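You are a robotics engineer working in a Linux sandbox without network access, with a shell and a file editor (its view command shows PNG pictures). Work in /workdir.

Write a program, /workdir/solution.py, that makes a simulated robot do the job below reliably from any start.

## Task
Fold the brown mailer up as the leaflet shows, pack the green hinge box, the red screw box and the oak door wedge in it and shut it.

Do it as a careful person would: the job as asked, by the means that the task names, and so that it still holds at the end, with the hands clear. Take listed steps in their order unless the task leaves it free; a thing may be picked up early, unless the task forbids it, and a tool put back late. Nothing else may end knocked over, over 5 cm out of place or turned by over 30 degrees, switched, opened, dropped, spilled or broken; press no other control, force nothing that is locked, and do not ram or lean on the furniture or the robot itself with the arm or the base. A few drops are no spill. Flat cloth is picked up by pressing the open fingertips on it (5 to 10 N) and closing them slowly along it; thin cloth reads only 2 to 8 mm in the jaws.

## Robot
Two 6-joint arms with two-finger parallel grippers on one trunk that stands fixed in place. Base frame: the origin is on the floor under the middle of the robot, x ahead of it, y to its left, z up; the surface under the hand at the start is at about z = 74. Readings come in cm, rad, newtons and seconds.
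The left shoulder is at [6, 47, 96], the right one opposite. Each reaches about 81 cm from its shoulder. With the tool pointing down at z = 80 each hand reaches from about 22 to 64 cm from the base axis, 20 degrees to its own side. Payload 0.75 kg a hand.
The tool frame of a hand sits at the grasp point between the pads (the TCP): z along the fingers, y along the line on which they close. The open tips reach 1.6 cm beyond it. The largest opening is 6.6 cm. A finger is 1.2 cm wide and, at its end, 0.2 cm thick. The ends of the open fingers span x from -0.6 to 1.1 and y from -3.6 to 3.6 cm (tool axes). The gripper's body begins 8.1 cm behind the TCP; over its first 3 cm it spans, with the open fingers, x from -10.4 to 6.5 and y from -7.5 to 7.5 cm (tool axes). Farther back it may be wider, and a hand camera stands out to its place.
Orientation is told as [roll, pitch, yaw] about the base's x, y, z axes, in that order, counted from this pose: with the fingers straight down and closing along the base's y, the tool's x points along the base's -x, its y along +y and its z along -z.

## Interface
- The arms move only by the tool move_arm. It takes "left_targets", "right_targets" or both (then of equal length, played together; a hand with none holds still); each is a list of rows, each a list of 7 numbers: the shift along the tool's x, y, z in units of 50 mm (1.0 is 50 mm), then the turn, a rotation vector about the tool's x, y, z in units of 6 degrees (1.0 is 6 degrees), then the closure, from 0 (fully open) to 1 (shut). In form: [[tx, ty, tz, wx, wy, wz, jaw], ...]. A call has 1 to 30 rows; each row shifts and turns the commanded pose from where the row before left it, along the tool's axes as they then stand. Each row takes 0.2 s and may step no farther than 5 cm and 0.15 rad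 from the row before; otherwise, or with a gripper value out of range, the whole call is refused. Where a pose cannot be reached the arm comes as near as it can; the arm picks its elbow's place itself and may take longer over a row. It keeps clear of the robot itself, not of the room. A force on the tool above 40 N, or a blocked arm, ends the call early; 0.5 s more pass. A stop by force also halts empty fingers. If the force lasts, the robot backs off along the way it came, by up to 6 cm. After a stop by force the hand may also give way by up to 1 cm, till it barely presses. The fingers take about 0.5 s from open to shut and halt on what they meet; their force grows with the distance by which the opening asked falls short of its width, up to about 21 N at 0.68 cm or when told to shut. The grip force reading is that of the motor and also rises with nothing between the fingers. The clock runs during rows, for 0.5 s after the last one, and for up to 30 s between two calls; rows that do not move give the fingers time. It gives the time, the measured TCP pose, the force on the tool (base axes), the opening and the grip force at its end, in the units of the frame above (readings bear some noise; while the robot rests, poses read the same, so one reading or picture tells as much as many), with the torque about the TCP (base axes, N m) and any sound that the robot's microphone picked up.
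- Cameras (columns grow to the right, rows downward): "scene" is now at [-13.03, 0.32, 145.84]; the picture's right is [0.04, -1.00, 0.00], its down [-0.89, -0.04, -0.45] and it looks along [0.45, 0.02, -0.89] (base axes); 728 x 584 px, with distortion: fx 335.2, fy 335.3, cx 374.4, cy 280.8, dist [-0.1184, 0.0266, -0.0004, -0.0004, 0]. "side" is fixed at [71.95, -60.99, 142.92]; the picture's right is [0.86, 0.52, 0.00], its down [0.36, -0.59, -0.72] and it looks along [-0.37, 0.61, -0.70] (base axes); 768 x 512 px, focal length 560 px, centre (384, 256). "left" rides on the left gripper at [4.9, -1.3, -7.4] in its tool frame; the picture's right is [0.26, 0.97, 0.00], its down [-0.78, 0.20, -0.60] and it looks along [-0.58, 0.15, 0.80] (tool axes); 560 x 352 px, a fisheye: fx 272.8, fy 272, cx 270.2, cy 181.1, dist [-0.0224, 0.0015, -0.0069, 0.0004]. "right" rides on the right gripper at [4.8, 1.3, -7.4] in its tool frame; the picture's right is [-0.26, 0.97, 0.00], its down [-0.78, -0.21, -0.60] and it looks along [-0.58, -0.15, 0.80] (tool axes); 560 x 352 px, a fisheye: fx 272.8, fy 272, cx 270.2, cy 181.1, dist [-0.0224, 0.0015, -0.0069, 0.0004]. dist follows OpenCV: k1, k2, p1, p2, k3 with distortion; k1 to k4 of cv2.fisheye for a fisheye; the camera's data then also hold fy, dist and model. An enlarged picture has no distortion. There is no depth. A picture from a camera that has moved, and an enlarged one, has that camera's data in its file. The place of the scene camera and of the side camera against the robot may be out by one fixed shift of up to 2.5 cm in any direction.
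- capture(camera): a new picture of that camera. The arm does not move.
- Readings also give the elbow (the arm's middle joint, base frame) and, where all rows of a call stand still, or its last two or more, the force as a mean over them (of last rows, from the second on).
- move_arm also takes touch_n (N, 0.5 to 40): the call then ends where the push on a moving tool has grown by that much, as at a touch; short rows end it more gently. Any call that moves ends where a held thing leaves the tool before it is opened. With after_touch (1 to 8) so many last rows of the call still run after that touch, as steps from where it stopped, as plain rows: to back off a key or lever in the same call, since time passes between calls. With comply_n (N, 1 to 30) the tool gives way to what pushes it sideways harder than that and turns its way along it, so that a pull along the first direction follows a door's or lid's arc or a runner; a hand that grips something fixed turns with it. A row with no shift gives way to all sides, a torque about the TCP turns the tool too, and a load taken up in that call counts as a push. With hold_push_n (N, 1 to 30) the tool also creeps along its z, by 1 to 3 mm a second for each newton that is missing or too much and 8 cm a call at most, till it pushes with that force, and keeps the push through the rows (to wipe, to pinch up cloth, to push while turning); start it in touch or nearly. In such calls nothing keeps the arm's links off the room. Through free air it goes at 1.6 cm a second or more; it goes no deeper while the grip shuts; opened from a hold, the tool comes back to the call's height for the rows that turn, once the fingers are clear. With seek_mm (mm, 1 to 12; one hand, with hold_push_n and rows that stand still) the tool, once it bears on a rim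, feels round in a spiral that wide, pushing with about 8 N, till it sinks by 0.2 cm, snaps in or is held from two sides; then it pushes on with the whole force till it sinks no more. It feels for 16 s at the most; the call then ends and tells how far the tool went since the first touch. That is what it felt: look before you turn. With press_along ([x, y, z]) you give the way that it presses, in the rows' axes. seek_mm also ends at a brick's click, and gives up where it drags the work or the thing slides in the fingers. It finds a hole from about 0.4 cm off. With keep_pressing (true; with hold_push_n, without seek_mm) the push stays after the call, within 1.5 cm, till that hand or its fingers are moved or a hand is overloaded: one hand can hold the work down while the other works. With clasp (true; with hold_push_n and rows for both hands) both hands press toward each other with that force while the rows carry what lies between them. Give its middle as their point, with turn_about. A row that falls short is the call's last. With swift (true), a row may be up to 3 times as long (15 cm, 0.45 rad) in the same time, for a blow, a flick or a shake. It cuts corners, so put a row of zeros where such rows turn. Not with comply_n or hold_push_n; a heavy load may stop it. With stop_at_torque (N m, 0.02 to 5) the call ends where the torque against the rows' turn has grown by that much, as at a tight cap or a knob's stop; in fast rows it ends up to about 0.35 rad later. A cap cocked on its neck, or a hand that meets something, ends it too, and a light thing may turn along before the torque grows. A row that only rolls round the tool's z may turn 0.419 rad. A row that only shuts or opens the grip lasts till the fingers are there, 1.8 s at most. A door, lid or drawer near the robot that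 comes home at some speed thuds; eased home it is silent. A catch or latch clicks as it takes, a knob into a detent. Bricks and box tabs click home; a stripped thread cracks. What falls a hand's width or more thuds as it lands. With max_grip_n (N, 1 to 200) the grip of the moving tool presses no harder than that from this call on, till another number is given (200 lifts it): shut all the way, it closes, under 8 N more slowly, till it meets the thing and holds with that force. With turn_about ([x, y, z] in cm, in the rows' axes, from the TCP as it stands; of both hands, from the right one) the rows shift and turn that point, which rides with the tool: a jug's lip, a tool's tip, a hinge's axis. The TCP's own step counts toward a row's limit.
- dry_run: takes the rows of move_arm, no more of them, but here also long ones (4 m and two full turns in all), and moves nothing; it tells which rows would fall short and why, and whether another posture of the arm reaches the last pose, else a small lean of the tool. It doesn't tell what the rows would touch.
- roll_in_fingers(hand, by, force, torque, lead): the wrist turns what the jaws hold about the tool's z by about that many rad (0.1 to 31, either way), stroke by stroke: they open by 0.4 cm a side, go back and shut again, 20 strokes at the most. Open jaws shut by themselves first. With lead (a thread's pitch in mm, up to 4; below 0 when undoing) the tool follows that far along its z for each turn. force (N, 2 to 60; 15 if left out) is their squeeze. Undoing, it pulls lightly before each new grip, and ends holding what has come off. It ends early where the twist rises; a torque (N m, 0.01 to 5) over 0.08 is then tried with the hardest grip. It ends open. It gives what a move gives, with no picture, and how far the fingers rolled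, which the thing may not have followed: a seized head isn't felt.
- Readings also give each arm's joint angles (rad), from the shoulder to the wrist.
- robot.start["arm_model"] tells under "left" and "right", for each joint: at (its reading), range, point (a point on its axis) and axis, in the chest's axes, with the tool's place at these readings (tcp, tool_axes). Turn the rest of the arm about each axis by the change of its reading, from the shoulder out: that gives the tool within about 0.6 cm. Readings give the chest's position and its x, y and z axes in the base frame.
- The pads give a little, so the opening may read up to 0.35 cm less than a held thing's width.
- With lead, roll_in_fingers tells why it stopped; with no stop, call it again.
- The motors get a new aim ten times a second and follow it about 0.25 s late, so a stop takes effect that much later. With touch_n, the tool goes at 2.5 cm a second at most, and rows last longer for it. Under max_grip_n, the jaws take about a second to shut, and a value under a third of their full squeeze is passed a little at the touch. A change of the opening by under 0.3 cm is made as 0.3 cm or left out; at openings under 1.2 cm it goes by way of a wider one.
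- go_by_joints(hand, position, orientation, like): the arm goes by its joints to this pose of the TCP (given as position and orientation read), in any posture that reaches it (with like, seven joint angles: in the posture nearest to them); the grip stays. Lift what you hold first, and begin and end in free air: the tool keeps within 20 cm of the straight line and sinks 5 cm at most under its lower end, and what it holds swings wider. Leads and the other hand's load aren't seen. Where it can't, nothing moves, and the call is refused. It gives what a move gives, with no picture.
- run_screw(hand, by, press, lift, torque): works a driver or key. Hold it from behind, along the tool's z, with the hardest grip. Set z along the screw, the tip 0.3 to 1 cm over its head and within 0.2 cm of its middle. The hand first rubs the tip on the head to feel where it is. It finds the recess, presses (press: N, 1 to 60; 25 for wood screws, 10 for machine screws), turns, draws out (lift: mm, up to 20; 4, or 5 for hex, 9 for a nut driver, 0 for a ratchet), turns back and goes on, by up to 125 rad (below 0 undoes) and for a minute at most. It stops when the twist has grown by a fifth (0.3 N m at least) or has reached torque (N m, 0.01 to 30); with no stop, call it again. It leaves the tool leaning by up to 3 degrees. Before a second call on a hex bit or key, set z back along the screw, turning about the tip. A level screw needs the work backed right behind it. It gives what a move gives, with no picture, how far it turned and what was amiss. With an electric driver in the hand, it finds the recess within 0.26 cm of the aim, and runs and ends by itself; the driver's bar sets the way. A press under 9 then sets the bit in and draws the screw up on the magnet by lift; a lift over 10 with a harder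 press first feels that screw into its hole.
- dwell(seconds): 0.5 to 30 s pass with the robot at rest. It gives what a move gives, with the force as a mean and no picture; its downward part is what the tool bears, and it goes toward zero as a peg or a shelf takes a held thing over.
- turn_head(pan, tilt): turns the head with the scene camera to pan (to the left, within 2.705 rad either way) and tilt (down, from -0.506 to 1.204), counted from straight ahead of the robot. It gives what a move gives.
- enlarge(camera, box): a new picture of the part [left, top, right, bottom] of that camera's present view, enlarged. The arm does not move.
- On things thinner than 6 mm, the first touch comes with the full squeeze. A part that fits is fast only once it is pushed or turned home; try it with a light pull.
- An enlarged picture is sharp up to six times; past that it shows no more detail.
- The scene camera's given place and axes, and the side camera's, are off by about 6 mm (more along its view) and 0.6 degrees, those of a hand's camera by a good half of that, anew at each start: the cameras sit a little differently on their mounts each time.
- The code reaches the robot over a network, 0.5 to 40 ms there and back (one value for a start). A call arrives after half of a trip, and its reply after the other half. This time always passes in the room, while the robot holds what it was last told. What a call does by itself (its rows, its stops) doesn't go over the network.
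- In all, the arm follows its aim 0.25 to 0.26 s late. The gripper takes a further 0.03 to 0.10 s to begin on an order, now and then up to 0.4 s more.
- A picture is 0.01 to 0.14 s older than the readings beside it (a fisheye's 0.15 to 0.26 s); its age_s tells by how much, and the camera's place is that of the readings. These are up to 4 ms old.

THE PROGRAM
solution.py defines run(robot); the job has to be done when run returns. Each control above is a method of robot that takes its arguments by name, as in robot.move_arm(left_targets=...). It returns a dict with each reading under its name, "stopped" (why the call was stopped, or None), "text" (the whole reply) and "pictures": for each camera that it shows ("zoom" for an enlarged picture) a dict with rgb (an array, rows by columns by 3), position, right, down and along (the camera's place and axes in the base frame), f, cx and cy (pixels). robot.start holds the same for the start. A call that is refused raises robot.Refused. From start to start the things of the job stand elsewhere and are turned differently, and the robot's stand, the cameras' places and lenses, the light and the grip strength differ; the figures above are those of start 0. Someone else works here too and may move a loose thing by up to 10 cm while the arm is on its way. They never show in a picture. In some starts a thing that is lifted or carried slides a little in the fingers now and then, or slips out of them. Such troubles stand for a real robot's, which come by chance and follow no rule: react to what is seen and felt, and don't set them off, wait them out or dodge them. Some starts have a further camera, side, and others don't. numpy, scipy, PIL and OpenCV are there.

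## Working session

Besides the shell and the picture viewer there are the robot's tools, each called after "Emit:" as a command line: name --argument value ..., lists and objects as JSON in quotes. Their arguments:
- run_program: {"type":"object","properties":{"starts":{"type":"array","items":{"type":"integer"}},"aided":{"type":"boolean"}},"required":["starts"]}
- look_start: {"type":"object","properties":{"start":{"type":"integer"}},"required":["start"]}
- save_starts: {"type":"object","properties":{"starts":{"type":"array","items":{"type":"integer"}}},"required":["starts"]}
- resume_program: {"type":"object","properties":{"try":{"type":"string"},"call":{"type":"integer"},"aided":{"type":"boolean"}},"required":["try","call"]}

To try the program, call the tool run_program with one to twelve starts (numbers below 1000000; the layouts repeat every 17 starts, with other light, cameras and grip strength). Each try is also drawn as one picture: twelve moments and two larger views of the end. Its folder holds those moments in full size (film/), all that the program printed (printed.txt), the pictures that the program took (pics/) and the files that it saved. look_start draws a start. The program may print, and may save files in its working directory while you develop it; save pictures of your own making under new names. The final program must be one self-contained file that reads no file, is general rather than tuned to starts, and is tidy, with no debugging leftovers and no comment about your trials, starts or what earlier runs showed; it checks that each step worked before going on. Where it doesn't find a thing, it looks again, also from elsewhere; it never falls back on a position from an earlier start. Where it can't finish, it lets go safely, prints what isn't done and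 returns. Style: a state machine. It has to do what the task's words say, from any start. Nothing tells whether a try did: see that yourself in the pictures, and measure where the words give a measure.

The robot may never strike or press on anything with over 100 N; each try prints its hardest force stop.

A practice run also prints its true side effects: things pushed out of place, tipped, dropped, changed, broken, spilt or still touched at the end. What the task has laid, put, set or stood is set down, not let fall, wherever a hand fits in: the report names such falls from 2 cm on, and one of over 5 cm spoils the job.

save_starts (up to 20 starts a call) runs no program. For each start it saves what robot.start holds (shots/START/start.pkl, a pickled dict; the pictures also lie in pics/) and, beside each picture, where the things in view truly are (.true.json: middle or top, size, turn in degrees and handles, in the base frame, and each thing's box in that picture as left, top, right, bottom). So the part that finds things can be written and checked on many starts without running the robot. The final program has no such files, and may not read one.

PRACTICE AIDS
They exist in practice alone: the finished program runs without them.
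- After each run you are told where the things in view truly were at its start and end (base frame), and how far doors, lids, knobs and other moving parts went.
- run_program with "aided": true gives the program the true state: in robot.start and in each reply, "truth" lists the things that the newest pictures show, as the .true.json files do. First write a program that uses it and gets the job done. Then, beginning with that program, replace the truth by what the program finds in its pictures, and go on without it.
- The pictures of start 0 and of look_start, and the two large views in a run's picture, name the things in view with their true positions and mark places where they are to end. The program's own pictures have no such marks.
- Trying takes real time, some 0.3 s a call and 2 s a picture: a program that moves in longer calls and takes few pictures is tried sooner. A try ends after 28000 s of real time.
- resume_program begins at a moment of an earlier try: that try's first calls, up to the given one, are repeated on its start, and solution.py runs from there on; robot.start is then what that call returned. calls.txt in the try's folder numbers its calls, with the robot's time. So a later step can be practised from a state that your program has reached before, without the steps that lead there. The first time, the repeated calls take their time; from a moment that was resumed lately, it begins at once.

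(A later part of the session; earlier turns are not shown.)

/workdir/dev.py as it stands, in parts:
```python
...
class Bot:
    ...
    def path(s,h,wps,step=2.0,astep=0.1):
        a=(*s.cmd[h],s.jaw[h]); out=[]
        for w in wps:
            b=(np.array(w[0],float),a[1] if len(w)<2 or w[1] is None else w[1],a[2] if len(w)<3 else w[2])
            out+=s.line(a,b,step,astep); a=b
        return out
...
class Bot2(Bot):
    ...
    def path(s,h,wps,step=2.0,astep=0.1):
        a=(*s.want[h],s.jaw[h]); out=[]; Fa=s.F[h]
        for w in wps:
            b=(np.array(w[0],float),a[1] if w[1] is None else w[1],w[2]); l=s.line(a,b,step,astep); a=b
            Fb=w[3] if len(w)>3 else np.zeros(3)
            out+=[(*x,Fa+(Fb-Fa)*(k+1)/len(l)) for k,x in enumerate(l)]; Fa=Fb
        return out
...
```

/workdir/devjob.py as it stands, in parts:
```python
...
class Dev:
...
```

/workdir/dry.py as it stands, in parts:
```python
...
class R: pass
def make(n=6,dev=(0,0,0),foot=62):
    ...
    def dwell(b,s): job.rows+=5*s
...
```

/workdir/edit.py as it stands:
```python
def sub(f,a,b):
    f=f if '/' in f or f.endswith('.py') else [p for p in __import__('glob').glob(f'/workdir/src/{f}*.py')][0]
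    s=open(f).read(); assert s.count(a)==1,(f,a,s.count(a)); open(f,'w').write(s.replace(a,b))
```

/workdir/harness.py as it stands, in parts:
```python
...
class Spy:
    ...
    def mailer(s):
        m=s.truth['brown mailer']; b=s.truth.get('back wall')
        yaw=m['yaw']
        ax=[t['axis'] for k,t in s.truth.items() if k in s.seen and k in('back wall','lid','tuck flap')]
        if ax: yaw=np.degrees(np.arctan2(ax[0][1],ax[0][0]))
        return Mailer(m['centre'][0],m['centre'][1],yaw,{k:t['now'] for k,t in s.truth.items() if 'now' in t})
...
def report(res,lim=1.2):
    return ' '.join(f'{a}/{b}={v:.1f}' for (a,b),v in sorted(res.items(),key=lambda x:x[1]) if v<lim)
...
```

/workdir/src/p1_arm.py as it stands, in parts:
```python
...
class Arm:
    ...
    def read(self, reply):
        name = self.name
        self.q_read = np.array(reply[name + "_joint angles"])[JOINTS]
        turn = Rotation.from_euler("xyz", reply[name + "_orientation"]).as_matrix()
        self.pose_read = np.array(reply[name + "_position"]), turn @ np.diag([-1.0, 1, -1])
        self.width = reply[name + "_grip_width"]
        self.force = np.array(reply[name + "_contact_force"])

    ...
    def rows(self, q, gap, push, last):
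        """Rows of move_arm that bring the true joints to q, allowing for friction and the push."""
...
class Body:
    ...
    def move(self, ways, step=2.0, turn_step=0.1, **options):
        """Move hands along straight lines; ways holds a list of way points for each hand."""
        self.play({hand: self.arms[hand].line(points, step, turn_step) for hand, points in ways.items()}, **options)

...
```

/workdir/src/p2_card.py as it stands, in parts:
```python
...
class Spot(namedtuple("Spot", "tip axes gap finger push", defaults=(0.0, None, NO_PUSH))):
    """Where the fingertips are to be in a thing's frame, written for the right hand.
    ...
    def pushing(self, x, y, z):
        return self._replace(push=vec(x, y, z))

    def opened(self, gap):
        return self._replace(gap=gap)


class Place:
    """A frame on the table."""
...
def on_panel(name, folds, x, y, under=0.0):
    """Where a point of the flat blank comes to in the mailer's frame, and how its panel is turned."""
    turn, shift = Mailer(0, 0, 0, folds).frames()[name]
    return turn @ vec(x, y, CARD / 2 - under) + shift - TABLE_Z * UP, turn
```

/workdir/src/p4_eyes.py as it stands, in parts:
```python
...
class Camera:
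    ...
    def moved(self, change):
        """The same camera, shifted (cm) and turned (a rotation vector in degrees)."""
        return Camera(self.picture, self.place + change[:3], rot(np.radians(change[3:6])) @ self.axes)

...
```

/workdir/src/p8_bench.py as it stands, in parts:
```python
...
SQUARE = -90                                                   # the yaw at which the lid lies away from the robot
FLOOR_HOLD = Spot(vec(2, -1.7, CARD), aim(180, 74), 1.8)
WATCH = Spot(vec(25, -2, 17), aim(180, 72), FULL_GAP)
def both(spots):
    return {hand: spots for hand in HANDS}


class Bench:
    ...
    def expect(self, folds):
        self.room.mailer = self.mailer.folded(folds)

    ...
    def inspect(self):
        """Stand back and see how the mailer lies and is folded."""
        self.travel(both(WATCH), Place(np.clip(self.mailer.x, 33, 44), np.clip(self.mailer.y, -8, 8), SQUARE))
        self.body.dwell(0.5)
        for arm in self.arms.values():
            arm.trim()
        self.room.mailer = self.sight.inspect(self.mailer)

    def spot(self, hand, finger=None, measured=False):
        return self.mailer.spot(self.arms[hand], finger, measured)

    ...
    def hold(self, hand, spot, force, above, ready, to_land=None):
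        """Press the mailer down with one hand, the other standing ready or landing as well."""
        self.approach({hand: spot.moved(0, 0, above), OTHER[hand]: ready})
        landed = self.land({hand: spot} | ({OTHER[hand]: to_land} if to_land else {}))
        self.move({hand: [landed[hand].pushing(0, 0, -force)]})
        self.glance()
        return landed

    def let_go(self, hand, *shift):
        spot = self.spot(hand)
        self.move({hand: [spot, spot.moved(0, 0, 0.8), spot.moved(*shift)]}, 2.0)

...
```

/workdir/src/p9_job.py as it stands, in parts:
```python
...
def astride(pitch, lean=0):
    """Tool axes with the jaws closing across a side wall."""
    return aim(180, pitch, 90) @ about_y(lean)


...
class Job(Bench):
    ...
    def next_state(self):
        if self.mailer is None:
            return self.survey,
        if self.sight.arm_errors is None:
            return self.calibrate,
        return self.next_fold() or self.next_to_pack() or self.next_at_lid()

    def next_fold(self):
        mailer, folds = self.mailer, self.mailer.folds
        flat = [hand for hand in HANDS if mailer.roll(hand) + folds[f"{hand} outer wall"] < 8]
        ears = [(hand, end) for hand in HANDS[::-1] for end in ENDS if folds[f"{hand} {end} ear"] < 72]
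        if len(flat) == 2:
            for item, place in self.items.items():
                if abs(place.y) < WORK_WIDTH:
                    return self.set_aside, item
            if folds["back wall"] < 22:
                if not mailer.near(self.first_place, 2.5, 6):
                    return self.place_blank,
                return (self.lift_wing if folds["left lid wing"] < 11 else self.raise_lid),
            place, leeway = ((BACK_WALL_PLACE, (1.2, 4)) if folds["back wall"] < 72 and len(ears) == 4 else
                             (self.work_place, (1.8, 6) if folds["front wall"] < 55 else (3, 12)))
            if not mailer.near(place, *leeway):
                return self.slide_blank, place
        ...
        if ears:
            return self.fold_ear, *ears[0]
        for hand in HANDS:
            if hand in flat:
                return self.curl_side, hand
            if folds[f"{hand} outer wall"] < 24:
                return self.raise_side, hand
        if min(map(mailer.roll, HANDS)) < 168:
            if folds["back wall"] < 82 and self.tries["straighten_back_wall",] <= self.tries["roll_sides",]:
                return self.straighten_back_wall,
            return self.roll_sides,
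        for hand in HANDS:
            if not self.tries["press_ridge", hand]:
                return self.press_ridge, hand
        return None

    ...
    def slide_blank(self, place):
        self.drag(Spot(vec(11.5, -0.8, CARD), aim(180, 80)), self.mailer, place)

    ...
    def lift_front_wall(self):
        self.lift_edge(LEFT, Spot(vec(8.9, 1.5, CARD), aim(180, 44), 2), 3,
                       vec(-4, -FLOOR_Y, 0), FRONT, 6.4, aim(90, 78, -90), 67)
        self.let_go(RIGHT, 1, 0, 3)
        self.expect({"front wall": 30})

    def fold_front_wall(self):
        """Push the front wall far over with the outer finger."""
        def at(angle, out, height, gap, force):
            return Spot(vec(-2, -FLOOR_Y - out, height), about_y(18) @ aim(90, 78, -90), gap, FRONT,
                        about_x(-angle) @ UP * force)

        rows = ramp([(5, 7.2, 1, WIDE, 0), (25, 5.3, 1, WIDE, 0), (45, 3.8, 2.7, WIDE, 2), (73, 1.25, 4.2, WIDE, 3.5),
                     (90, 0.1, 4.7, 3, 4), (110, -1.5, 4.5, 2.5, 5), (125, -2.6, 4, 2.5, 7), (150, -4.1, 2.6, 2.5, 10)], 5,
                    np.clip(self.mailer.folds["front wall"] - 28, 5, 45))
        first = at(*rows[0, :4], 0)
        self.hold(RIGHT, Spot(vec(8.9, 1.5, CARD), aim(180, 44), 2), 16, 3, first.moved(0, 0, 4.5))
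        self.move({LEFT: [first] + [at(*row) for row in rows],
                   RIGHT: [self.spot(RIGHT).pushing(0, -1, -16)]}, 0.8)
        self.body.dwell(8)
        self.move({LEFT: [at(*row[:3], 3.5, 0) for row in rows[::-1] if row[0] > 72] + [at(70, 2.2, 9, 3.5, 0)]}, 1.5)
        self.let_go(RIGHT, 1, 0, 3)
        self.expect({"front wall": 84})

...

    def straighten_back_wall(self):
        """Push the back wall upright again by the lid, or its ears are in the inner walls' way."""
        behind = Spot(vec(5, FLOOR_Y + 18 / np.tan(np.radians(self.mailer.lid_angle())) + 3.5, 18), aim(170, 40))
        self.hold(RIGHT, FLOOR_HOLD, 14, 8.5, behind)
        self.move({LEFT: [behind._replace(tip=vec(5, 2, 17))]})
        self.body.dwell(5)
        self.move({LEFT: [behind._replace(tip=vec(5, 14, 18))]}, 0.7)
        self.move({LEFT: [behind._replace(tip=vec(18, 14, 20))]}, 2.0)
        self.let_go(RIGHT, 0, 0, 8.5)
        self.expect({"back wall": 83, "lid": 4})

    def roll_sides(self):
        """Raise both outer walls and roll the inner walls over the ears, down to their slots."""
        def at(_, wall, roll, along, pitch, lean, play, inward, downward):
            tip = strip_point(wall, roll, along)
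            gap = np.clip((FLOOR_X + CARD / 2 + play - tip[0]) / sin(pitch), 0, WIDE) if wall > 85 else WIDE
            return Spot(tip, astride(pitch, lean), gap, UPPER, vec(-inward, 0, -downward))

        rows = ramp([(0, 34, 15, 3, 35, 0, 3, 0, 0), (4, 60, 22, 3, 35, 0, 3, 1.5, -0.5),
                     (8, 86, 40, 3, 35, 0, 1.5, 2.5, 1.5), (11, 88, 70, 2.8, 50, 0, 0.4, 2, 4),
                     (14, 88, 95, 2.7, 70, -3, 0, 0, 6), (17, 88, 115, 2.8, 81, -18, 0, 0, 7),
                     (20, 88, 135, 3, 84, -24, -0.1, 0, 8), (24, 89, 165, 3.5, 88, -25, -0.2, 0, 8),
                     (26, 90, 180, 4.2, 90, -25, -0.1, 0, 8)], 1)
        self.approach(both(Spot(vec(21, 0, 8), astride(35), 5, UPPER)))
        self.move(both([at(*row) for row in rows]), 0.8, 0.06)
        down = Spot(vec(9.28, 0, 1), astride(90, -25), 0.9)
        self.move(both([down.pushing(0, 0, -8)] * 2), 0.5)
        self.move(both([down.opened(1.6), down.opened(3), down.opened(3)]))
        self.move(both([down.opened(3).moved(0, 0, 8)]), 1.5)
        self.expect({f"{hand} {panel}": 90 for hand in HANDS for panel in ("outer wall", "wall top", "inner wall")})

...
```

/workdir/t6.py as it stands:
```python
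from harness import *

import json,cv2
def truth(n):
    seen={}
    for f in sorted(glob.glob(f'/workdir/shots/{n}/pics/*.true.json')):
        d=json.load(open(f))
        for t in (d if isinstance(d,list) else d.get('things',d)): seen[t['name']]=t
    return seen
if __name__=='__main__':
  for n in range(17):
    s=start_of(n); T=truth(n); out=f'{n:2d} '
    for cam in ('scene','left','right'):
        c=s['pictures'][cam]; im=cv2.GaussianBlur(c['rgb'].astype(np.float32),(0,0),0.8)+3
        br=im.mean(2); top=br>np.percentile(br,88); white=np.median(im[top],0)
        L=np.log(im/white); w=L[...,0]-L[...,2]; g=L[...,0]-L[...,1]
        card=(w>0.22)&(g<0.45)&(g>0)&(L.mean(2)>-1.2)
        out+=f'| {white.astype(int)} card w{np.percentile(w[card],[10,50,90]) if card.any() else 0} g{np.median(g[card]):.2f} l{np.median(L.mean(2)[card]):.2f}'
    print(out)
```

```bash
cd /workdir; python3 - <<'E'
from edit import sub
sub('p8','''        frame, landed = frame or self.mailer, {}
        self.move({hand: [spot.moved(0, 0, 1.2)] for hand, spot in spots.items()}, 1.5, frame=frame)
        for depth in (0.3, 0.8, 1.3):
''','''        frame, landed = frame or self.mailer, {}
        spots = {hand: spot.moved(0, 0, max(-1.05 * spot.axes[2, 0], 0.5 * spot.axes[2, 0])) for hand, spot in spots.items()}
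        self.move({hand: [spot.moved(0, 0, 1)] for hand, spot in spots.items()}, 1.5, frame=frame)
        for depth in (0.45, 0.9, 1.35):
''')
sub('p9','''        self.move({LEFT: [at(*row) for row in rows]}, 1.0, 0.12)
        self.body.dwell(8)
        behind = at(68, 6, 22, 25)
        self.move({LEFT: [at(*row[:4]) for row in rows[::-1] if row[0] > 95] + [behind, behind.moved(11, 0, 1)]}, 1.5)
        self.let_go(RIGHT, 0, -0.5, 5)
        self.expect({"back wall": 80, "lid": -11})
''','''        self.move({LEFT: [at(*row) for row in rows]}, 1.0, 0.12)
        self.body.dwell(2)
        held = self.spot(RIGHT)
        self.move({RIGHT: [held, held.moved(0, 0, 1), held.moved(10, 0, 1.5), Spot(vec(23, -4, 4), aim(140, 55), 4)]}, 1.5)
        self.move({LEFT: [at(148 + 3 * self.tries["fold_back_wall",], *rows[-1, 1:4], 9)]})
        self.body.dwell(8)
        behind = at(62, 6, 22, 25)
        self.move({LEFT: [at(*row[:4]) for row in rows[::-1] if row[0] > 95] + [behind, behind.moved(11, 0, 1)]}, 1.5)
        self.expect({"back wall": 87, "lid": -11, "left back ear": -12, "right back ear": -12})
''')
sub('p9','''        self.expect({"front wall": 84})''','''        self.expect({"front wall": 88, "left front ear": -18, "right front ear": -18})''')
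sub('p9','''        s, wall = ENDS[end], self.mailer.folds[f"{end} wall"]
''','''        s, wall = ENDS[end], self.mailer.folds[f"{end} wall"]
        ear = min(0, self.mailer.folds[f"{hand} {end} ear"])
''')
sub('p9','''Spot(vec(12.6, s * 8.4, 1.6), axes, 0.9, inner)''','''Spot(vec(12.4, s * (8.2 + 3.5 * cos(wall) - 5.3 * sin(ear)), 1.6), axes, 0.9, inner)''')
sub('p9','''[(0, wall, 9.3, 0), (45''','''[(ear, wall, 9.3, 0), (45''')
sub('p9','''        self.move(both([down.opened(1.6), down.opened(3), down.opened(3)]))
        self.move(both([down.opened(3).moved(0, 0, 8)]), 1.5)
''','''''')
sub('p9','''        down = Spot(vec(9.28, 0, 1), astride(90, -25), 0.9)
        self.move(both([down.pushing(0, 0, -8)] * 2), 0.5)
''','''        self.move(both([at(*rows[-1])] * 4))
        back = [at(*row[:6], 1, 0, 0) for row in rows[:13:-2]]
        self.move(both(back[:1] * 3))
        self.move(both(back + [back[-1].moved(4, 0, 5)]))
''')
sub('p9','''if folds["back wall"] < 72 and len(ears) == 4 else''','''if folds["back wall"] < 83 and folds["front wall"] < 12 else''')
sub('p9','''            if folds["back wall"] < 72:
''','''            if folds["back wall"] < 83 and folds["front wall"] < 12:
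''')
E
cat > solution.py <<'E'
import sys; sys.path.insert(0,'/workdir')
from devjob import *
def run(robot): Dev(robot,ck=('065_start6',9),until=lambda l,k:l.startswith('pack') or k>24).run()
E
python3 dry.py 6 0 0 0; grep -n "@208" runs/065_start*/printed.txt | cut -c1-80
```

```text
lift_wing 22s cpu0.6 q4min 0.63 l.rail/right arm=0.6 
raise_lid 46s cpu1.1 q4min 0.76 r.cube/deck=0.2 
fold_back_wall 16s cpu0.5 q4min 0.67  TROUBLE the right hand cannot reach [ 35. -23.  79.] [190]
TROUBLE the right hand cannot reach [ 35. -23.  79.] [190]
runs/065_start3/printed.txt:14:[9] @208 fold_back_wall t354: B~78 lW=16 lid~-14 
runs/065_start6/printed.txt:15:[9] @208 fold_back_wall t345: B~78 lW=16 lid~-14 
```

Emit:
resume_program --try "065_start6" --call 208 --aided true

```text
start 6: the program ran to its end; ended at 747 s after 250 calls; force stops 0; side effects: none; picture: runs/066_start6/film.png
truly, at the start (base frame, cm): brown mailer middle [32.4, -5.9, 74.1], turned -98.0 degrees; green hinge box middle [24.9, 40.8, 74.9], turned -17.0 degrees; brown mailer inside top [32.8, -5.9, 74.3], turned -98.0 degrees; red screw box middle [28.6, -34.8, 74.9], turned -167.0 degrees; oak door wedge middle [42.0, -30.8, 74.9], turned 155.0 degrees; brown mailer right back ear middle [39.4, -18.7, 74.1], turned to 0.0 degrees (shut 90.0, open 0.0); brown mailer right lid wing middle [48.3, -18.9, 74.1], turned to 0.0 degrees (shut 90.0, open 0.0); brown mailer right wall top middle [30.2, -22.0, 74.1], turned to 0.0 degrees (shut 90.0, open 0.0); brown mailer left outer wall middle [34.1, 6.7, 74.1], turned to -0.0 degrees (shut 90.0, open 0.0); brown mailer right inner wall middle [29.7, -25.4, 74.1], turned to 0.0 degrees (shut 90.0, open 0.0); brown mailer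 left wall top middle [34.6, 10.2, 74.1], turned to 0.0 degrees (shut 90.0, open 0.0); brown mailer right outer wall middle [30.7, -18.5, 74.1], turned to -0.0 degrees (shut 90.0, open 0.0); brown mailer left inner wall middle [35.0, 13.6, 74.1], turned to 0.0 degrees (shut 90.0, open 0.0); brown mailer left back ear middle [42.6, 4.6, 74.1], turned to 0.0 degrees (shut 90.0, open 0.0); brown mailer left front ear middle [25.4, 6.9, 74.1], turned to -0.0 degrees (shut 90.0, open 0.0); brown mailer back wall middle [41.1, -7.1, 74.1], turned to -0.0 degrees (shut 90.0, open 0.0)
truly, at the end (base frame, cm): brown mailer middle [38.7, 0.3, 74.1], turned -86.0 degrees; green hinge box middle [24.9, 40.8, 74.9], turned -17.0 degrees; brown mailer inside top [39.1, 0.3, 74.3], turned -86.0 degrees; red screw box middle [29.7, -42.8, 74.9], turned 178.0 degrees; oak door wedge middle [42.2, -42.7, 74.9], turned 179.0 degrees; brown mailer right wall top middle [39.6, -13.2, 79.4], turned to 36.8 degrees (shut 90.0, open 0.0); brown mailer left lid wing middle [46.1, 11.5, 85.7], turned to 14.1 degrees (shut 90.0, open 0.0); brown mailer left wall top middle [37.9, 13.8, 79.4], turned to 36.9 degrees (shut 90.0, open 0.0); brown mailer right inner wall middle [39.4, -10.4, 81.1], turned to 66.9 degrees (shut 90.0, open 0.0); brown mailer left inner wall middle [38.0, 11.0, 81.0], turned to 67.1 degrees (shut 90.0, open 0.0); brown mailer right lid wing middle [48.0, -9.9, 85.6], turned to 0.2 degrees (shut 90.0, open 0.0); brown mailer right outer wall middle [39.5, -11.2, 76.6], turned to 51.4 degrees (shut 90.0, open 0.0); brown mailer left outer wall middle [38.0, 11.8, 76.6], turned to 51.4 degrees (shut 90.0, open 0.0); brown mailer right front ear middle [35.7, -9.3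, 77.5], turned to 87.2 degrees (shut 90.0, open 0.0); brown mailer left back ear middle [42.1, 10.0, 77.7], turned to 85.3 degrees (shut 90.0, open 0.0); brown mailer right back ear middle [43.3, -8.9, 77.7], turned to 85.7 degrees (shut 90.0, open 0.0)
truly, parts that move: brown mailer right back ear turns from 90 (shut) to 0 (open) degrees: 0 at the start, -0.9 to 154.4 on the way, 85.7 at the end; brown mailer right lid wing turns from 90 (shut) to 0 (open) degrees: 0 at the start, 0 to 0.2 on the way, 0.2 at the end; brown mailer right wall top turns from 90 (shut) to 0 (open) degrees: 0 at the start, 0 to 65.4 on the way, 36.8 at the end; brown mailer left outer wall turns from 90 (shut) to 0 (open) degrees: -0 at the start, -0.1 to 90.4 on the way, 51.4 at the end; brown mailer right inner wall turns from 90 (shut) to 0 (open) degrees: 0 at the start, 0 to 115.4 on the way, 66.9 at the end; brown mailer left wall top turns from 90 (shut) to 0 (open) degrees: 0 at the start, -0.1 to 65.6 on the way, 36.9 at the end; brown mailer right outer wall turns from 90 (shut) to 0 (open) degrees: -0 at the start, -0 to 90.4 on the way, 51.4 at the end; brown mailer left inner wall turns from 90 (shut) to 0 (open) degrees: 0 at the start, 0 to 115.6 on the way, 67.1 at the end
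fold_back_wall: the right hand cannot reach [ 36. -23.  79.]
[9] @208 fold_back_wall t337: B~81 lW=16 lid~-11 |[36.2, -1.0, 74.2] -76 t0
[10] @226 slide_blank  t348: B~68 lW=16 lid~-11 |[37.8, -0.3, 74.1] -85 t0
fold_back_wall: the right hand cannot reach [ 36. -23.  79.]
[11] @238 fold_back_wall t377: B~86 lW=16 lid~-13 |[35.2, -1.1, 74.1] -71 t0
[12] @256 slide_blank  t389: B~86 lW=15 lid~-13 |[38.4, -0.4, 74.2] -84 t0
[13] @268 lift_front_wall t414: B~71 F~26 lW=15 lid~-13 |[39.2, 0.0, 74.2] -87 t0
[14] @284 fold_front_wall t448: B~71 F~88 lFE=-16 lW=15 lid~-13 rFE=-17 |[40.0, -0.2, 74.1] -91 t0
[15] @300 fold_ear right front t478: B~70 F~88 lFE=-16 lW=15 lid~-13 |[40.2, -0.2, 74.1] -91 t0
[16] @316 fold_ear right back t512: B~77 F~88 lFE=-16 lW=15 lid~-14 |[40.3, -0.5, 74.1] -91 t0
[17] @332 fold_ear left front t542: B~76 F~88 lFE=87 lW=15 lid~-14 |[40.4, -0.5, 74.1] -92 t0
[18] @348 fold_ear left back t571: B~77 F~88 lBE~85 lFE=87 lW=14 lid~-14 |[40.4, -0.3, 74.1] -91 t0
[19] @364 curl_side left t597: B~77 F~88 lBE~85 lFE=87 lI=13 lW=14 lid~-14 |[40.5, -0.1, 74.1] -91 t0
[20] @380 raise_side left t630: B~76 F~88 lBE~85 lFE=87 lI=12 lO=37 lW=14 lid~-14 |[40.6, 0.0, 74.1] -91 t0
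[21] @396 curl_side right t656: B~76 F~88 lBE~85 lFE=87 lI=12 lO=37 lW=14 lid~-14 rI=6 rT=8 |[40.8, -0.1, 74.1] -91 t0
[22] @412 raise_side right t689: B~75 F~88 lBE=85 lFE=87 lI=12 lO=37 lW=14 lid~-14 rI=5 rO=38 rT=7 |[40.9, -0.3, 74.1] -91 t0
[23] @428 straighten_back_wall t717: B~80 F~88 lBE=85 lFE=87 lI=12 lO=38 lW=14 lid~2 rI=5 rO=38 rT=7 |[40.4, 0.3, 74.1] -87 t0
   * 448 stopped in row 19 (right hand): the held thing left the tool; the commanded pose is now th
   * 449 stopped in row 1 (left hand): the held thing left the tool; the commanded pose is now the 
[24] @444 roll_sides t747: B~80 F~87 lBE=85 lI=67 lO=51 lT=37 lW=14 lid~2 rBE=86 rFE=87 rI=67 rO=51 rT=37 |[38.7, 0.3, 74.1] -86 t0
```

```bash
cd /workdir; sed -n '1,/fold_front_wall/p' runs/066_start6/moves.txt | cut -c1-200;  sed -n '/fold_ear right back/,/fold_ear left front/p;/straighten/,$p' runs/066_start6/moves.txt | cut -c1-220
```

```text
[9] fold_back_wall @208
    211 r[-0.63 -3.81  1.57]<[-1.  -4.3  2. ] F[ 5. -1.  2.] w4.00 B=46 lW=16 |[38.4, -0.2, 74.2] -88 t0
    212 r[-0.89 -3.79  0.99]<[-1.   -4.3   0.55] F[ 7. -5. 11.] w4.00 B=46 lW=16 |[38.6, 0.0, 74.1] -88 t0
    213 r[-0.74 -3.75  0.98]<[-1.   -4.3   0.99] F[-8.  6. 18.] w4.00 B=46 lW=16 |[38.6, 0.0, 74.1] -88 t0
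    215 l[ 6.01 15.26  5.47]<[ 6.   14.99  5.98] F[ 2. -6.  3.] w0.00 B=46 lW=16 |[38.5, 0.0, 74.1] -88 t0
    216 l[6.3 2.5 3.8]<[6.   1.2  3.24] F[-5. 13. 12.] w0.00 B=137 lBE=-3 lW=16 lid=-27 |[38.4, 0.0, 74.1] -88 t0
    217 r[-0.81 -3.75  1.02]<[23. -4.  4.] F[-5.  4. 20.] w4.00 B=138 lBE=-7 lW=16 lid=-29 |[38.4, 0.0, 74.1] -88 t0
[10] slide_blank  @226
    229 l[11.23 -0.54  1.49]<[11.5  -0.8   1.48] F[-1.  1.  2.] w0.00 r[11.57 -0.53  1.46]<[11.5  -0.8   1.48] F[-1.  1.  2.] w0.00 B~81 lW=16 lid~-11 |[36.2, -1.0, 74.2] -76 t0
    230 l[11.31 -0.59  0.45]<[11.5  -0.8   0.03] F[ 3. -1. 10.] w0.00 r[11.65 -0.56  0.52]<[11.5  -0.8   0.03] F[ 2. -4. 11.] w0.00 B=72 lW~16 lid~-11 |[36.2, -1.0, 74.1] -76 t0
    231 l[11.31 -0.59  0.45]<[11.5  -0.8   0.45] F[-2.  1. 11.] w0.00 r[11.69 -0.5   0.51]<[11.5  -0.8   0.52] F[-3.  6. 13.] w0.00 B=72 lW~16 lid~-11 |[36.2, -1.0, 74.1] -76 t0
    233 l[11.22  0.88  4.28]<[11.5 -0.8  4.3] F[ 0.  1. -3.] w0.00 r[11.57 -0.38  4.04]<[11.5 -0.8  4.3] F[ 0.  0. -3.] w0.00 B~68 lW=16 lid~-11 |[37.8, -0.3, 74.1] -85 t0
[11] fold_back_wall @238
    241 r[-0.84 -3.74  1.72]<[-1.  -4.3  2. ] F[ 4. -1.  2.] w4.00 B=68 lW=16 lid~-11 |[37.8, -0.3, 74.1] -85 t0
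    242 r[-0.88 -3.76  0.98]<[-1.   -4.3   0.55] F[ 7. -3.  8.] w4.00 B=68 lW=16 lid~-11 |[38.0, -0.1, 74.1] -85 t0
    243 r[-0.84 -3.63  1.02]<[-1.   -4.3   0.98] F[-8.  6. 15.] w4.00 B=68 lW=16 lid~-11 |[37.9, -0.2, 74.1] -85 t0
    245 l[ 5.75 11.65  7.8 ]<[ 6.   11.56  8.11] F[ 2. -4.  3.] w0.00 B=69 lW=17 lid=-11 |[37.9, -0.2, 74.1] -85 t0
    246 l[6.19 2.2  3.9 ]<[6.   1.2  3.24] F[-3. 11. 13.] w0.00 B=139 lBE=-7 lW=16 lid=-30 |[37.8, -0.2, 74.1] -85 t0
    247 r[-0.85 -3.73  1.04]<[23. -4.  4.] F[-6.  3. 18.] w4.00 B=140 lBE=-11 lW=16 lid=-32 |[37.8, -0.2, 74.1] -85 t0
[12] slide_blank  @256
    259 l[11.45 -0.32  1.31]<[11.5  -0.8   1.48] F[-0.  1.  2.] w0.00 r[11.64 -0.44  1.43]<[11.5  -0.8   1.48] F[ 1. -0.  2.] w0.00 B~86 lW=16 lid~-13 |[35.2, -1.1, 74.1] -71 t0
    260 l[11.48 -0.32  0.41]<[11.5  -0.8   0.03] F[ 7. -0. 13.] w0.00 r[11.78 -0.53  0.44]<[11.5  -0.8   0.03] F[ 3. -4. 13.] w0.00 B~86 lW=16 lid~-13 |[35.2, -1.1, 74.1] -71 t0
    261 l[11.48 -0.32  0.41]<[11.5  -0.8   0.41] F[-1.  0. 15.] w0.00 r[11.76 -0.56  0.43]<[11.5  -0.8   0.44] F[-0.  0. 15.] w0.00 B~86 lW=16 lid~-13 |[35.2, -1.1, 74.1] -71 t0
    263 l[11.45  0.87  4.08]<[11.5 -0.8  4.3] F[-1. -0. -3.] w0.00 r[11.8  -0.75  4.06]<[11.5 -0.8  4.3] F[-0. -0. -4.] w0.00 B~86 lW=15 lid~-13 |[38.4, -0.4, 74.2] -84 t0
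[13] lift_front_wall @268
    271 r[9.09 2.09 2.11]<[8.9  1.5  2.06] F[ 2. -4.  2.] w2.00 l[ -3.71 -12.72   0.21]<[ -4.   -12.85   1.  ] F[-0. -0.  2.] w6.58 B=71 lW~15 lid=-13 |[38.4, -0.4, 74.2] -84 t0
    272 r[9.01 2.31 0.96]<[8.9  1.5  0.61] F[ 3. -3.  7.] w2.00 l[ -3.85 -12.69   0.05]<[ -4.   -12.85  -0.45] F[10. -3. 16.] w6.58 B=71 lW~15 lid=-13 |[38.4, -0.3, 74.1] -84 t0
    273 r[9.09 1.66 0.96]<[8.9  1.5  0.96] F[-2.  4. 25.] w2.00 B=71 lW~15 lid=-13 |[38.4, -0.3, 74.2] -84 t0
    275 l[ -4.08 -11.77  -0.01]<[ -4.   -11.75   0.05] F[ -1. -12.   8.] w6.61 r[9.08 1.32 1.04]<[9.   1.49 0.96] F[-0.  3. 26.] w2.03 B=71 lW~15 lid=-13 |[38.4, -0.3, 74.2] -84 t0
    276 l[ -4.32 -10.     4.11]<[-4.   -8.03  5.66] F[ 12. -12.   4.] w6.61 B=71 F=45 lW~15 lid=-13 |[39.0, -0.1, 74.2] -87 t0
    278 l[ -4.44 -14.13   1.55]<[ -4.   -14.05   2.55] F[-10.   4.  -3.] w6.58 r[9.08 1.   1.03]<[9.   1.49 0.96] F[ 4. -3. 27.] w2.09 B=71 F=26 lW~15 lid=-13 |[39.1, -0.1, 74.2] -87 t0
    279 r[10.24  1.32  3.62]<[10.    1.49  3.96] F[-3.  4. -4.] w2.00 B=71 F=26 lW~15 lid=-13 |[39.2, 0.0, 74.2] -87 t0
[14] fold_front_wall @284
[16] fold_ear right back @316
    319 l[ 2.11 -1.66  1.17]<[ 2.   -1.7   1.59] F[-0.  1.  2.] w1.80 B=70 F=88 lFE=-16 lW~15 lid~-13 |[40.2, -0.2, 74.1] -91 t0
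    320 l[ 2.2  -1.61  0.52]<[ 2.   -1.7   0.14] F[ 5. -3. 15.] w1.80 B=70 F=88 lFE=-16 lW~15 lid~-13 |[40.4, -0.5, 74.1] -90 t0
    321 l[ 2.14 -1.74  0.52]<[ 2.   -1.7   0.52] F[-3.  2. 21.] w1.80 B=70 F=88 lFE=-16 lW~15 lid~-13 |[40.5, -0.5, 74.1] -90 t0
    323 r[12.19  9.57  1.48]<[12.4   9.43  1.6 ] F[ 2. -4.  3.] w0.87 B=70 F=88 lFE=-16 lW~15 lid~-13 |[40.5, -0.5, 74.1] -90 t0
    324 r[6.59 4.3  1.37]<[6.5  3.84 1.6 ] F[1. 0. 2.] w2.06 B=78 F=88 lFE=-16 lW~15 lid=-14 rBE=154 |[40.4, -0.5, 74.1] -90 t0
    326 r[16.03  6.01  1.39]<[16.5   5.85  1.6 ] F[-2.  4. -4.] w3.36 B=77 F=88 lFE=-16 lW~15 lid~-14 |[40.3, -0.5, 74.1] -91 t0
    327 l[ 2.32 -1.75  8.34]<[ 2.31 -1.99  9.02] F[ 0.  0. -4.] w1.80 B=77 F=88 lFE=-16 lW=15 lid=-14 |[40.3, -0.5, 74.1] -91 t0
[17] fold_ear left front @332
[23] straighten_back_wall @428
    431 r[ 2.   -1.95  1.23]<[ 2.   -1.7   1.59] F[-1.  1.  2.] w1.83 B=75 F=88 lBE=85 lFE=87 lI~12 lO~37 lW=14 lid=-14 rI~5 rO=38 rT=7 |[40.9, -0.3, 74.1] -91 t0
    432 r[ 2.02 -1.98  0.64]<[ 2.   -1.7   0.14] F[ 6. -4. 13.] w1.83 B=74 F=88 lBE=85 lFE=87 lI~12 lO~37 lW=14 lid=-14 rI~5 rO=38 rT=7 |[41.1, -0.1, 74.2] -91 t0
    433 r[ 2.13 -2.02  0.57]<[ 2.   -1.7   0.64] F[-3.  0. 25.] w1.83 B=74 F=88 lBE=85 lFE=87 lI~12 lO~37 lW=14 lid=-14 rI~5 rO=38 rT=7 |[41.1, 0.0, 74.1] -91 t0
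    435 l[ 6.24  5.84 16.76]<[ 5.  2. 17.] F[-4. 13. -2.] w0.00 B=82 F=88 TK=3 lBE=85 lFE=87 lI~12 lO~37 lW=14 lid=18 rI~5 rO=38 rT=7 |[40.3, 0.3, 74.1] -86 t0
    437 l[ 3.59 15.13 17.43]<[ 5. 14. 18.] F[ 4. -7. -0.] w0.00 B=80 F=88 lBE=85 lFE=87 lI~12 lO~37 lW=14 lid=2 rI~5 rO=38 rT=7 |[40.3, 0.3, 74.1] -87 t0
    438 l[16.72 16.17 19.46]<[18. 14. 20.] F[-2.  7. -0.] w0.00 B=80 F=88 lBE=85 lFE=87 lI~12 lO=38 lW=14 lid=2 rI~5 rO=38 rT=7 |[40.3, 0.3, 74.1] -87 t0
    439 r[ 2.39 -1.62  8.39]<[ 2.31 -1.9   9.14] F[-1.  1. -4.] w1.83 B=80 F=88 lBE~85 lFE=87 lI~12 lO~38 lW=14 lid=2 rI~5 rO=38 rT=7 |[40.4, 0.3, 74.1] -87 t0
[24] roll_sides @444
    450 l[ 8.64 -0.31  1.68]<[8.75 0.   2.26] F[-5.  3.  7.] w0.81 r[ 8.95 -0.65  1.2 ]<[8.75 0.   2.26] F[-8.  3.  4.] w0.96 B~80 F=87 lI=116 lT=64 lW~14 lid~2 rI=115 rT=64 |[40.3, 0.5, 74.1] -87 t0
    451 l[ 8.64 -0.21  1.68]<[8.75 0.   2.26] F[-4.  3.  7.] w0.81 r[ 8.95 -0.54  1.18]<[8.75 0.   2.26] F[-8.  4.  3.] w0.96 B~80 F=87 lI=116 lT=64 lW~14 lid~2 rI=115 rT=64 |[40.2, 0.5, 74.1] -87 t0
    452 l[ 8.52 -0.48  1.96]<[8.75 0.   2.26] F[-5.  3. -4.] w2.03 r[ 8.75 -0.67  1.99]<[8.75 0.   2.26] F[-6.  3. -3.] w1.97 B~80 F=87 lI=116 lT=64 lW~14 lid~2 rI=115 rT=63 |[40.7, 0.5, 75.1] -86 t1
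    453 l[10.69  1.44 11.63]<[10.61  0.   11.94] F[-5.  3. -1.] w4.26 r[10.82  1.41 11.61]<[10.61  0.   11.94] F[-4.  6. -2.] w4.29 B~80 F~87 lBE=85 lI=67 lO=51 lT=37 lW=14 lid~2 rBE=86 rFE=87 rI=67 rO=51 rT=37 |[38.7, 0
```

```bash
cd /workdir
python3 - <<'E'
from edit import sub
import re
s=open('src/p9_job.py').read()
a=s.index('    def straighten_back_wall'); b=s.index('    def roll_sides')
s=s[:a]+'''    def straighten_back_wall(self):
        """Push the back wall upright again, or its ears stand too high for the inner walls to roll over."""
        def at(angle, force=0):
            tip, _ = on_panel("lid", {"back wall": angle, "lid": self.mailer.folds["lid"]}, 5.5, LID_Y + 3, 0.45)
            return Spot(tip, aim(202, 25), push=FRONT * force)

        behind = at(self.mailer.folds["back wall"] - 12)
        self.hold(RIGHT, Spot(vec(0, -1, CARD), aim(-90, 100), 4), 14, 8.5, behind.moved(11, 0, 2))
        self.move({LEFT: [behind, at(90, 1), at(99, 2.5)]})
        self.body.dwell(3)
        self.move({LEFT: [at(90), at(68), at(68).moved(11, 1, 2)]})
        self.let_go(RIGHT, 0, 0, 8.5)
        self.expect({"back wall": 86})

'''+s[b:]
open('src/p9_job.py','w').write(s)
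sub('p9','Spot(vec(23, -4, 4), aim(140, 55), 4)','Spot(vec(23, -3, 4), aim(170, 60), 4)')
sub('p9','Spot(vec(11.5, -0.8, CARD), aim(180, 80))','Spot(vec(11.5, -2.2, CARD), aim(180, 80))')
s=open('src/p9_job.py').read().replace('Spot(vec(8.9, 1.5, CARD), aim(180, 44), 2), 3,','EDGE_HOLD, 1.9,').replace('Spot(vec(8.9, 1.5, CARD), aim(180, 44), 2), 16, 3,','EDGE_HOLD, 16, 1.9,').replace('self.let_go(RIGHT, 1, 0, 3)','self.let_go(RIGHT, 2, 0, 1.5)')
open('src/p9_job.py','w').write(s)
sub('p8','FLOOR_HOLD = Spot(vec(2, -1.7, CARD), aim(180, 74), 1.8)','FLOOR_HOLD = Spot(vec(2, -1.9, CARD), aim(180, 74), 1.4)\nEDGE_HOLD = Spot(vec(8.9, 1.5, CARD), aim(180, 43), 2)')
sub('p9','if folds["back wall"] < 82 and self.tries','if folds["back wall"] < 85 and self.tries')
E
cat > clr.py <<'E'
"""Clearance of hands from panels that a state does not mean to touch (folds as at its start): python3 clr.py state..."""
from dry import *
import dry
job=make(); oc=dry.clear
while st:=job.next_state():
    name=st[0].__name__,*st[1:]; job.tries[name]+=1; job.w=0.2; job.worst={}
    dry.clear=(lambda arms,qs,gs,M,foot:oc(arms,qs,gs,job.mailer,foot)) if name[0] in sys.argv else oc
    st[0](*st[1:]); job.inspect()
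    if name[0] in sys.argv: print(*[getattr(a,'name',a) for a in name],':',report(job.worst,1.0),flush=True)
    if name[0]=='set_aside': job.items[st[1]]=Place(34 if st[1].colour=='red' else 46,43*np.sign(job.items[st[1]].y),0)
    if name[0]=='fold_front_wall': job.expect({'back wall':84.5})
E
python3 dry.py 6 0 0 0; python3 clr.py lift_front_wall fold_ear curl_side straighten_back_wall roll_sides press_ridge pack
```

```text
lift_wing 22s cpu0.6 q4min 0.63 l.rail/right arm=0.6 
raise_lid 46s cpu1.1 q4min 0.76 r.cube/deck=0.2 
fold_back_wall 16s cpu0.5 q4min 0.67  TROUBLE the right hand cannot reach [ 37. -23.  79.] [190]
TROUBLE the right hand cannot reach [ 37. -23.  79.] [190]Traceback (most recent call last):
  File "/workdir/clr.py", line 8, in <module>
    st[0](*st[1:]); job.inspect()
    ~~~~~^^^^^^^^^
  File "/workdir/src/p9_job.py", line 190, in fold_back_wall
    self.move({RIGHT: [held, held.moved(0, 0, 1), held.moved(10, 0, 1.5), Spot(vec(23, -3, 4), aim(170, 60), 4)]}, 1.5)
    ~~~~~~~~~^^^^^^^^^^^^^^^^^^^^^^^^^^^^^^^^^^^^^^^^^^^^^^^^^^^^^^^^^^^^^^^^^^^^^^^^^^^^^^^^^^^^^^^^^^^^^^^^^^^^^^^^^^
  File "/workdir/src/p8_bench.py", line 48, in move
    self.body.move({hand: [frame.way(spot, hand) for spot in path] for hand, path in spots.items()},
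    ~~~~~~~~~~~~~~^^^^^^^^^^^^^^^^^^^^^^^^^^^^^^^^^^^^^^^^^^^^^^^^^^^^^^^^^^^^^^^^^^^^^^^^^^^^^^^^^^
                   step, turn_step, **options)
                   ^^^^^^^^^^^^^^^^^^^^^^^^^^^
  File "/workdir/src/p1_arm.py", line 192, in move
    self.play({hand: self.arms[hand].line(points, step, turn_step) for hand, points in ways.items()}, **options)
                     ~~~~~~~~~~~~~~~~~~~~^^^^^^^^^^^^^^^^^^^^^^^^^
  File "/workdir/src/p1_arm.py", line 110, in line
    raise Trouble(f"the {self.name} hand cannot reach {np.round(way.p)}")
S.Trouble: the right hand cannot reach [ 37. -23.  79.]
```

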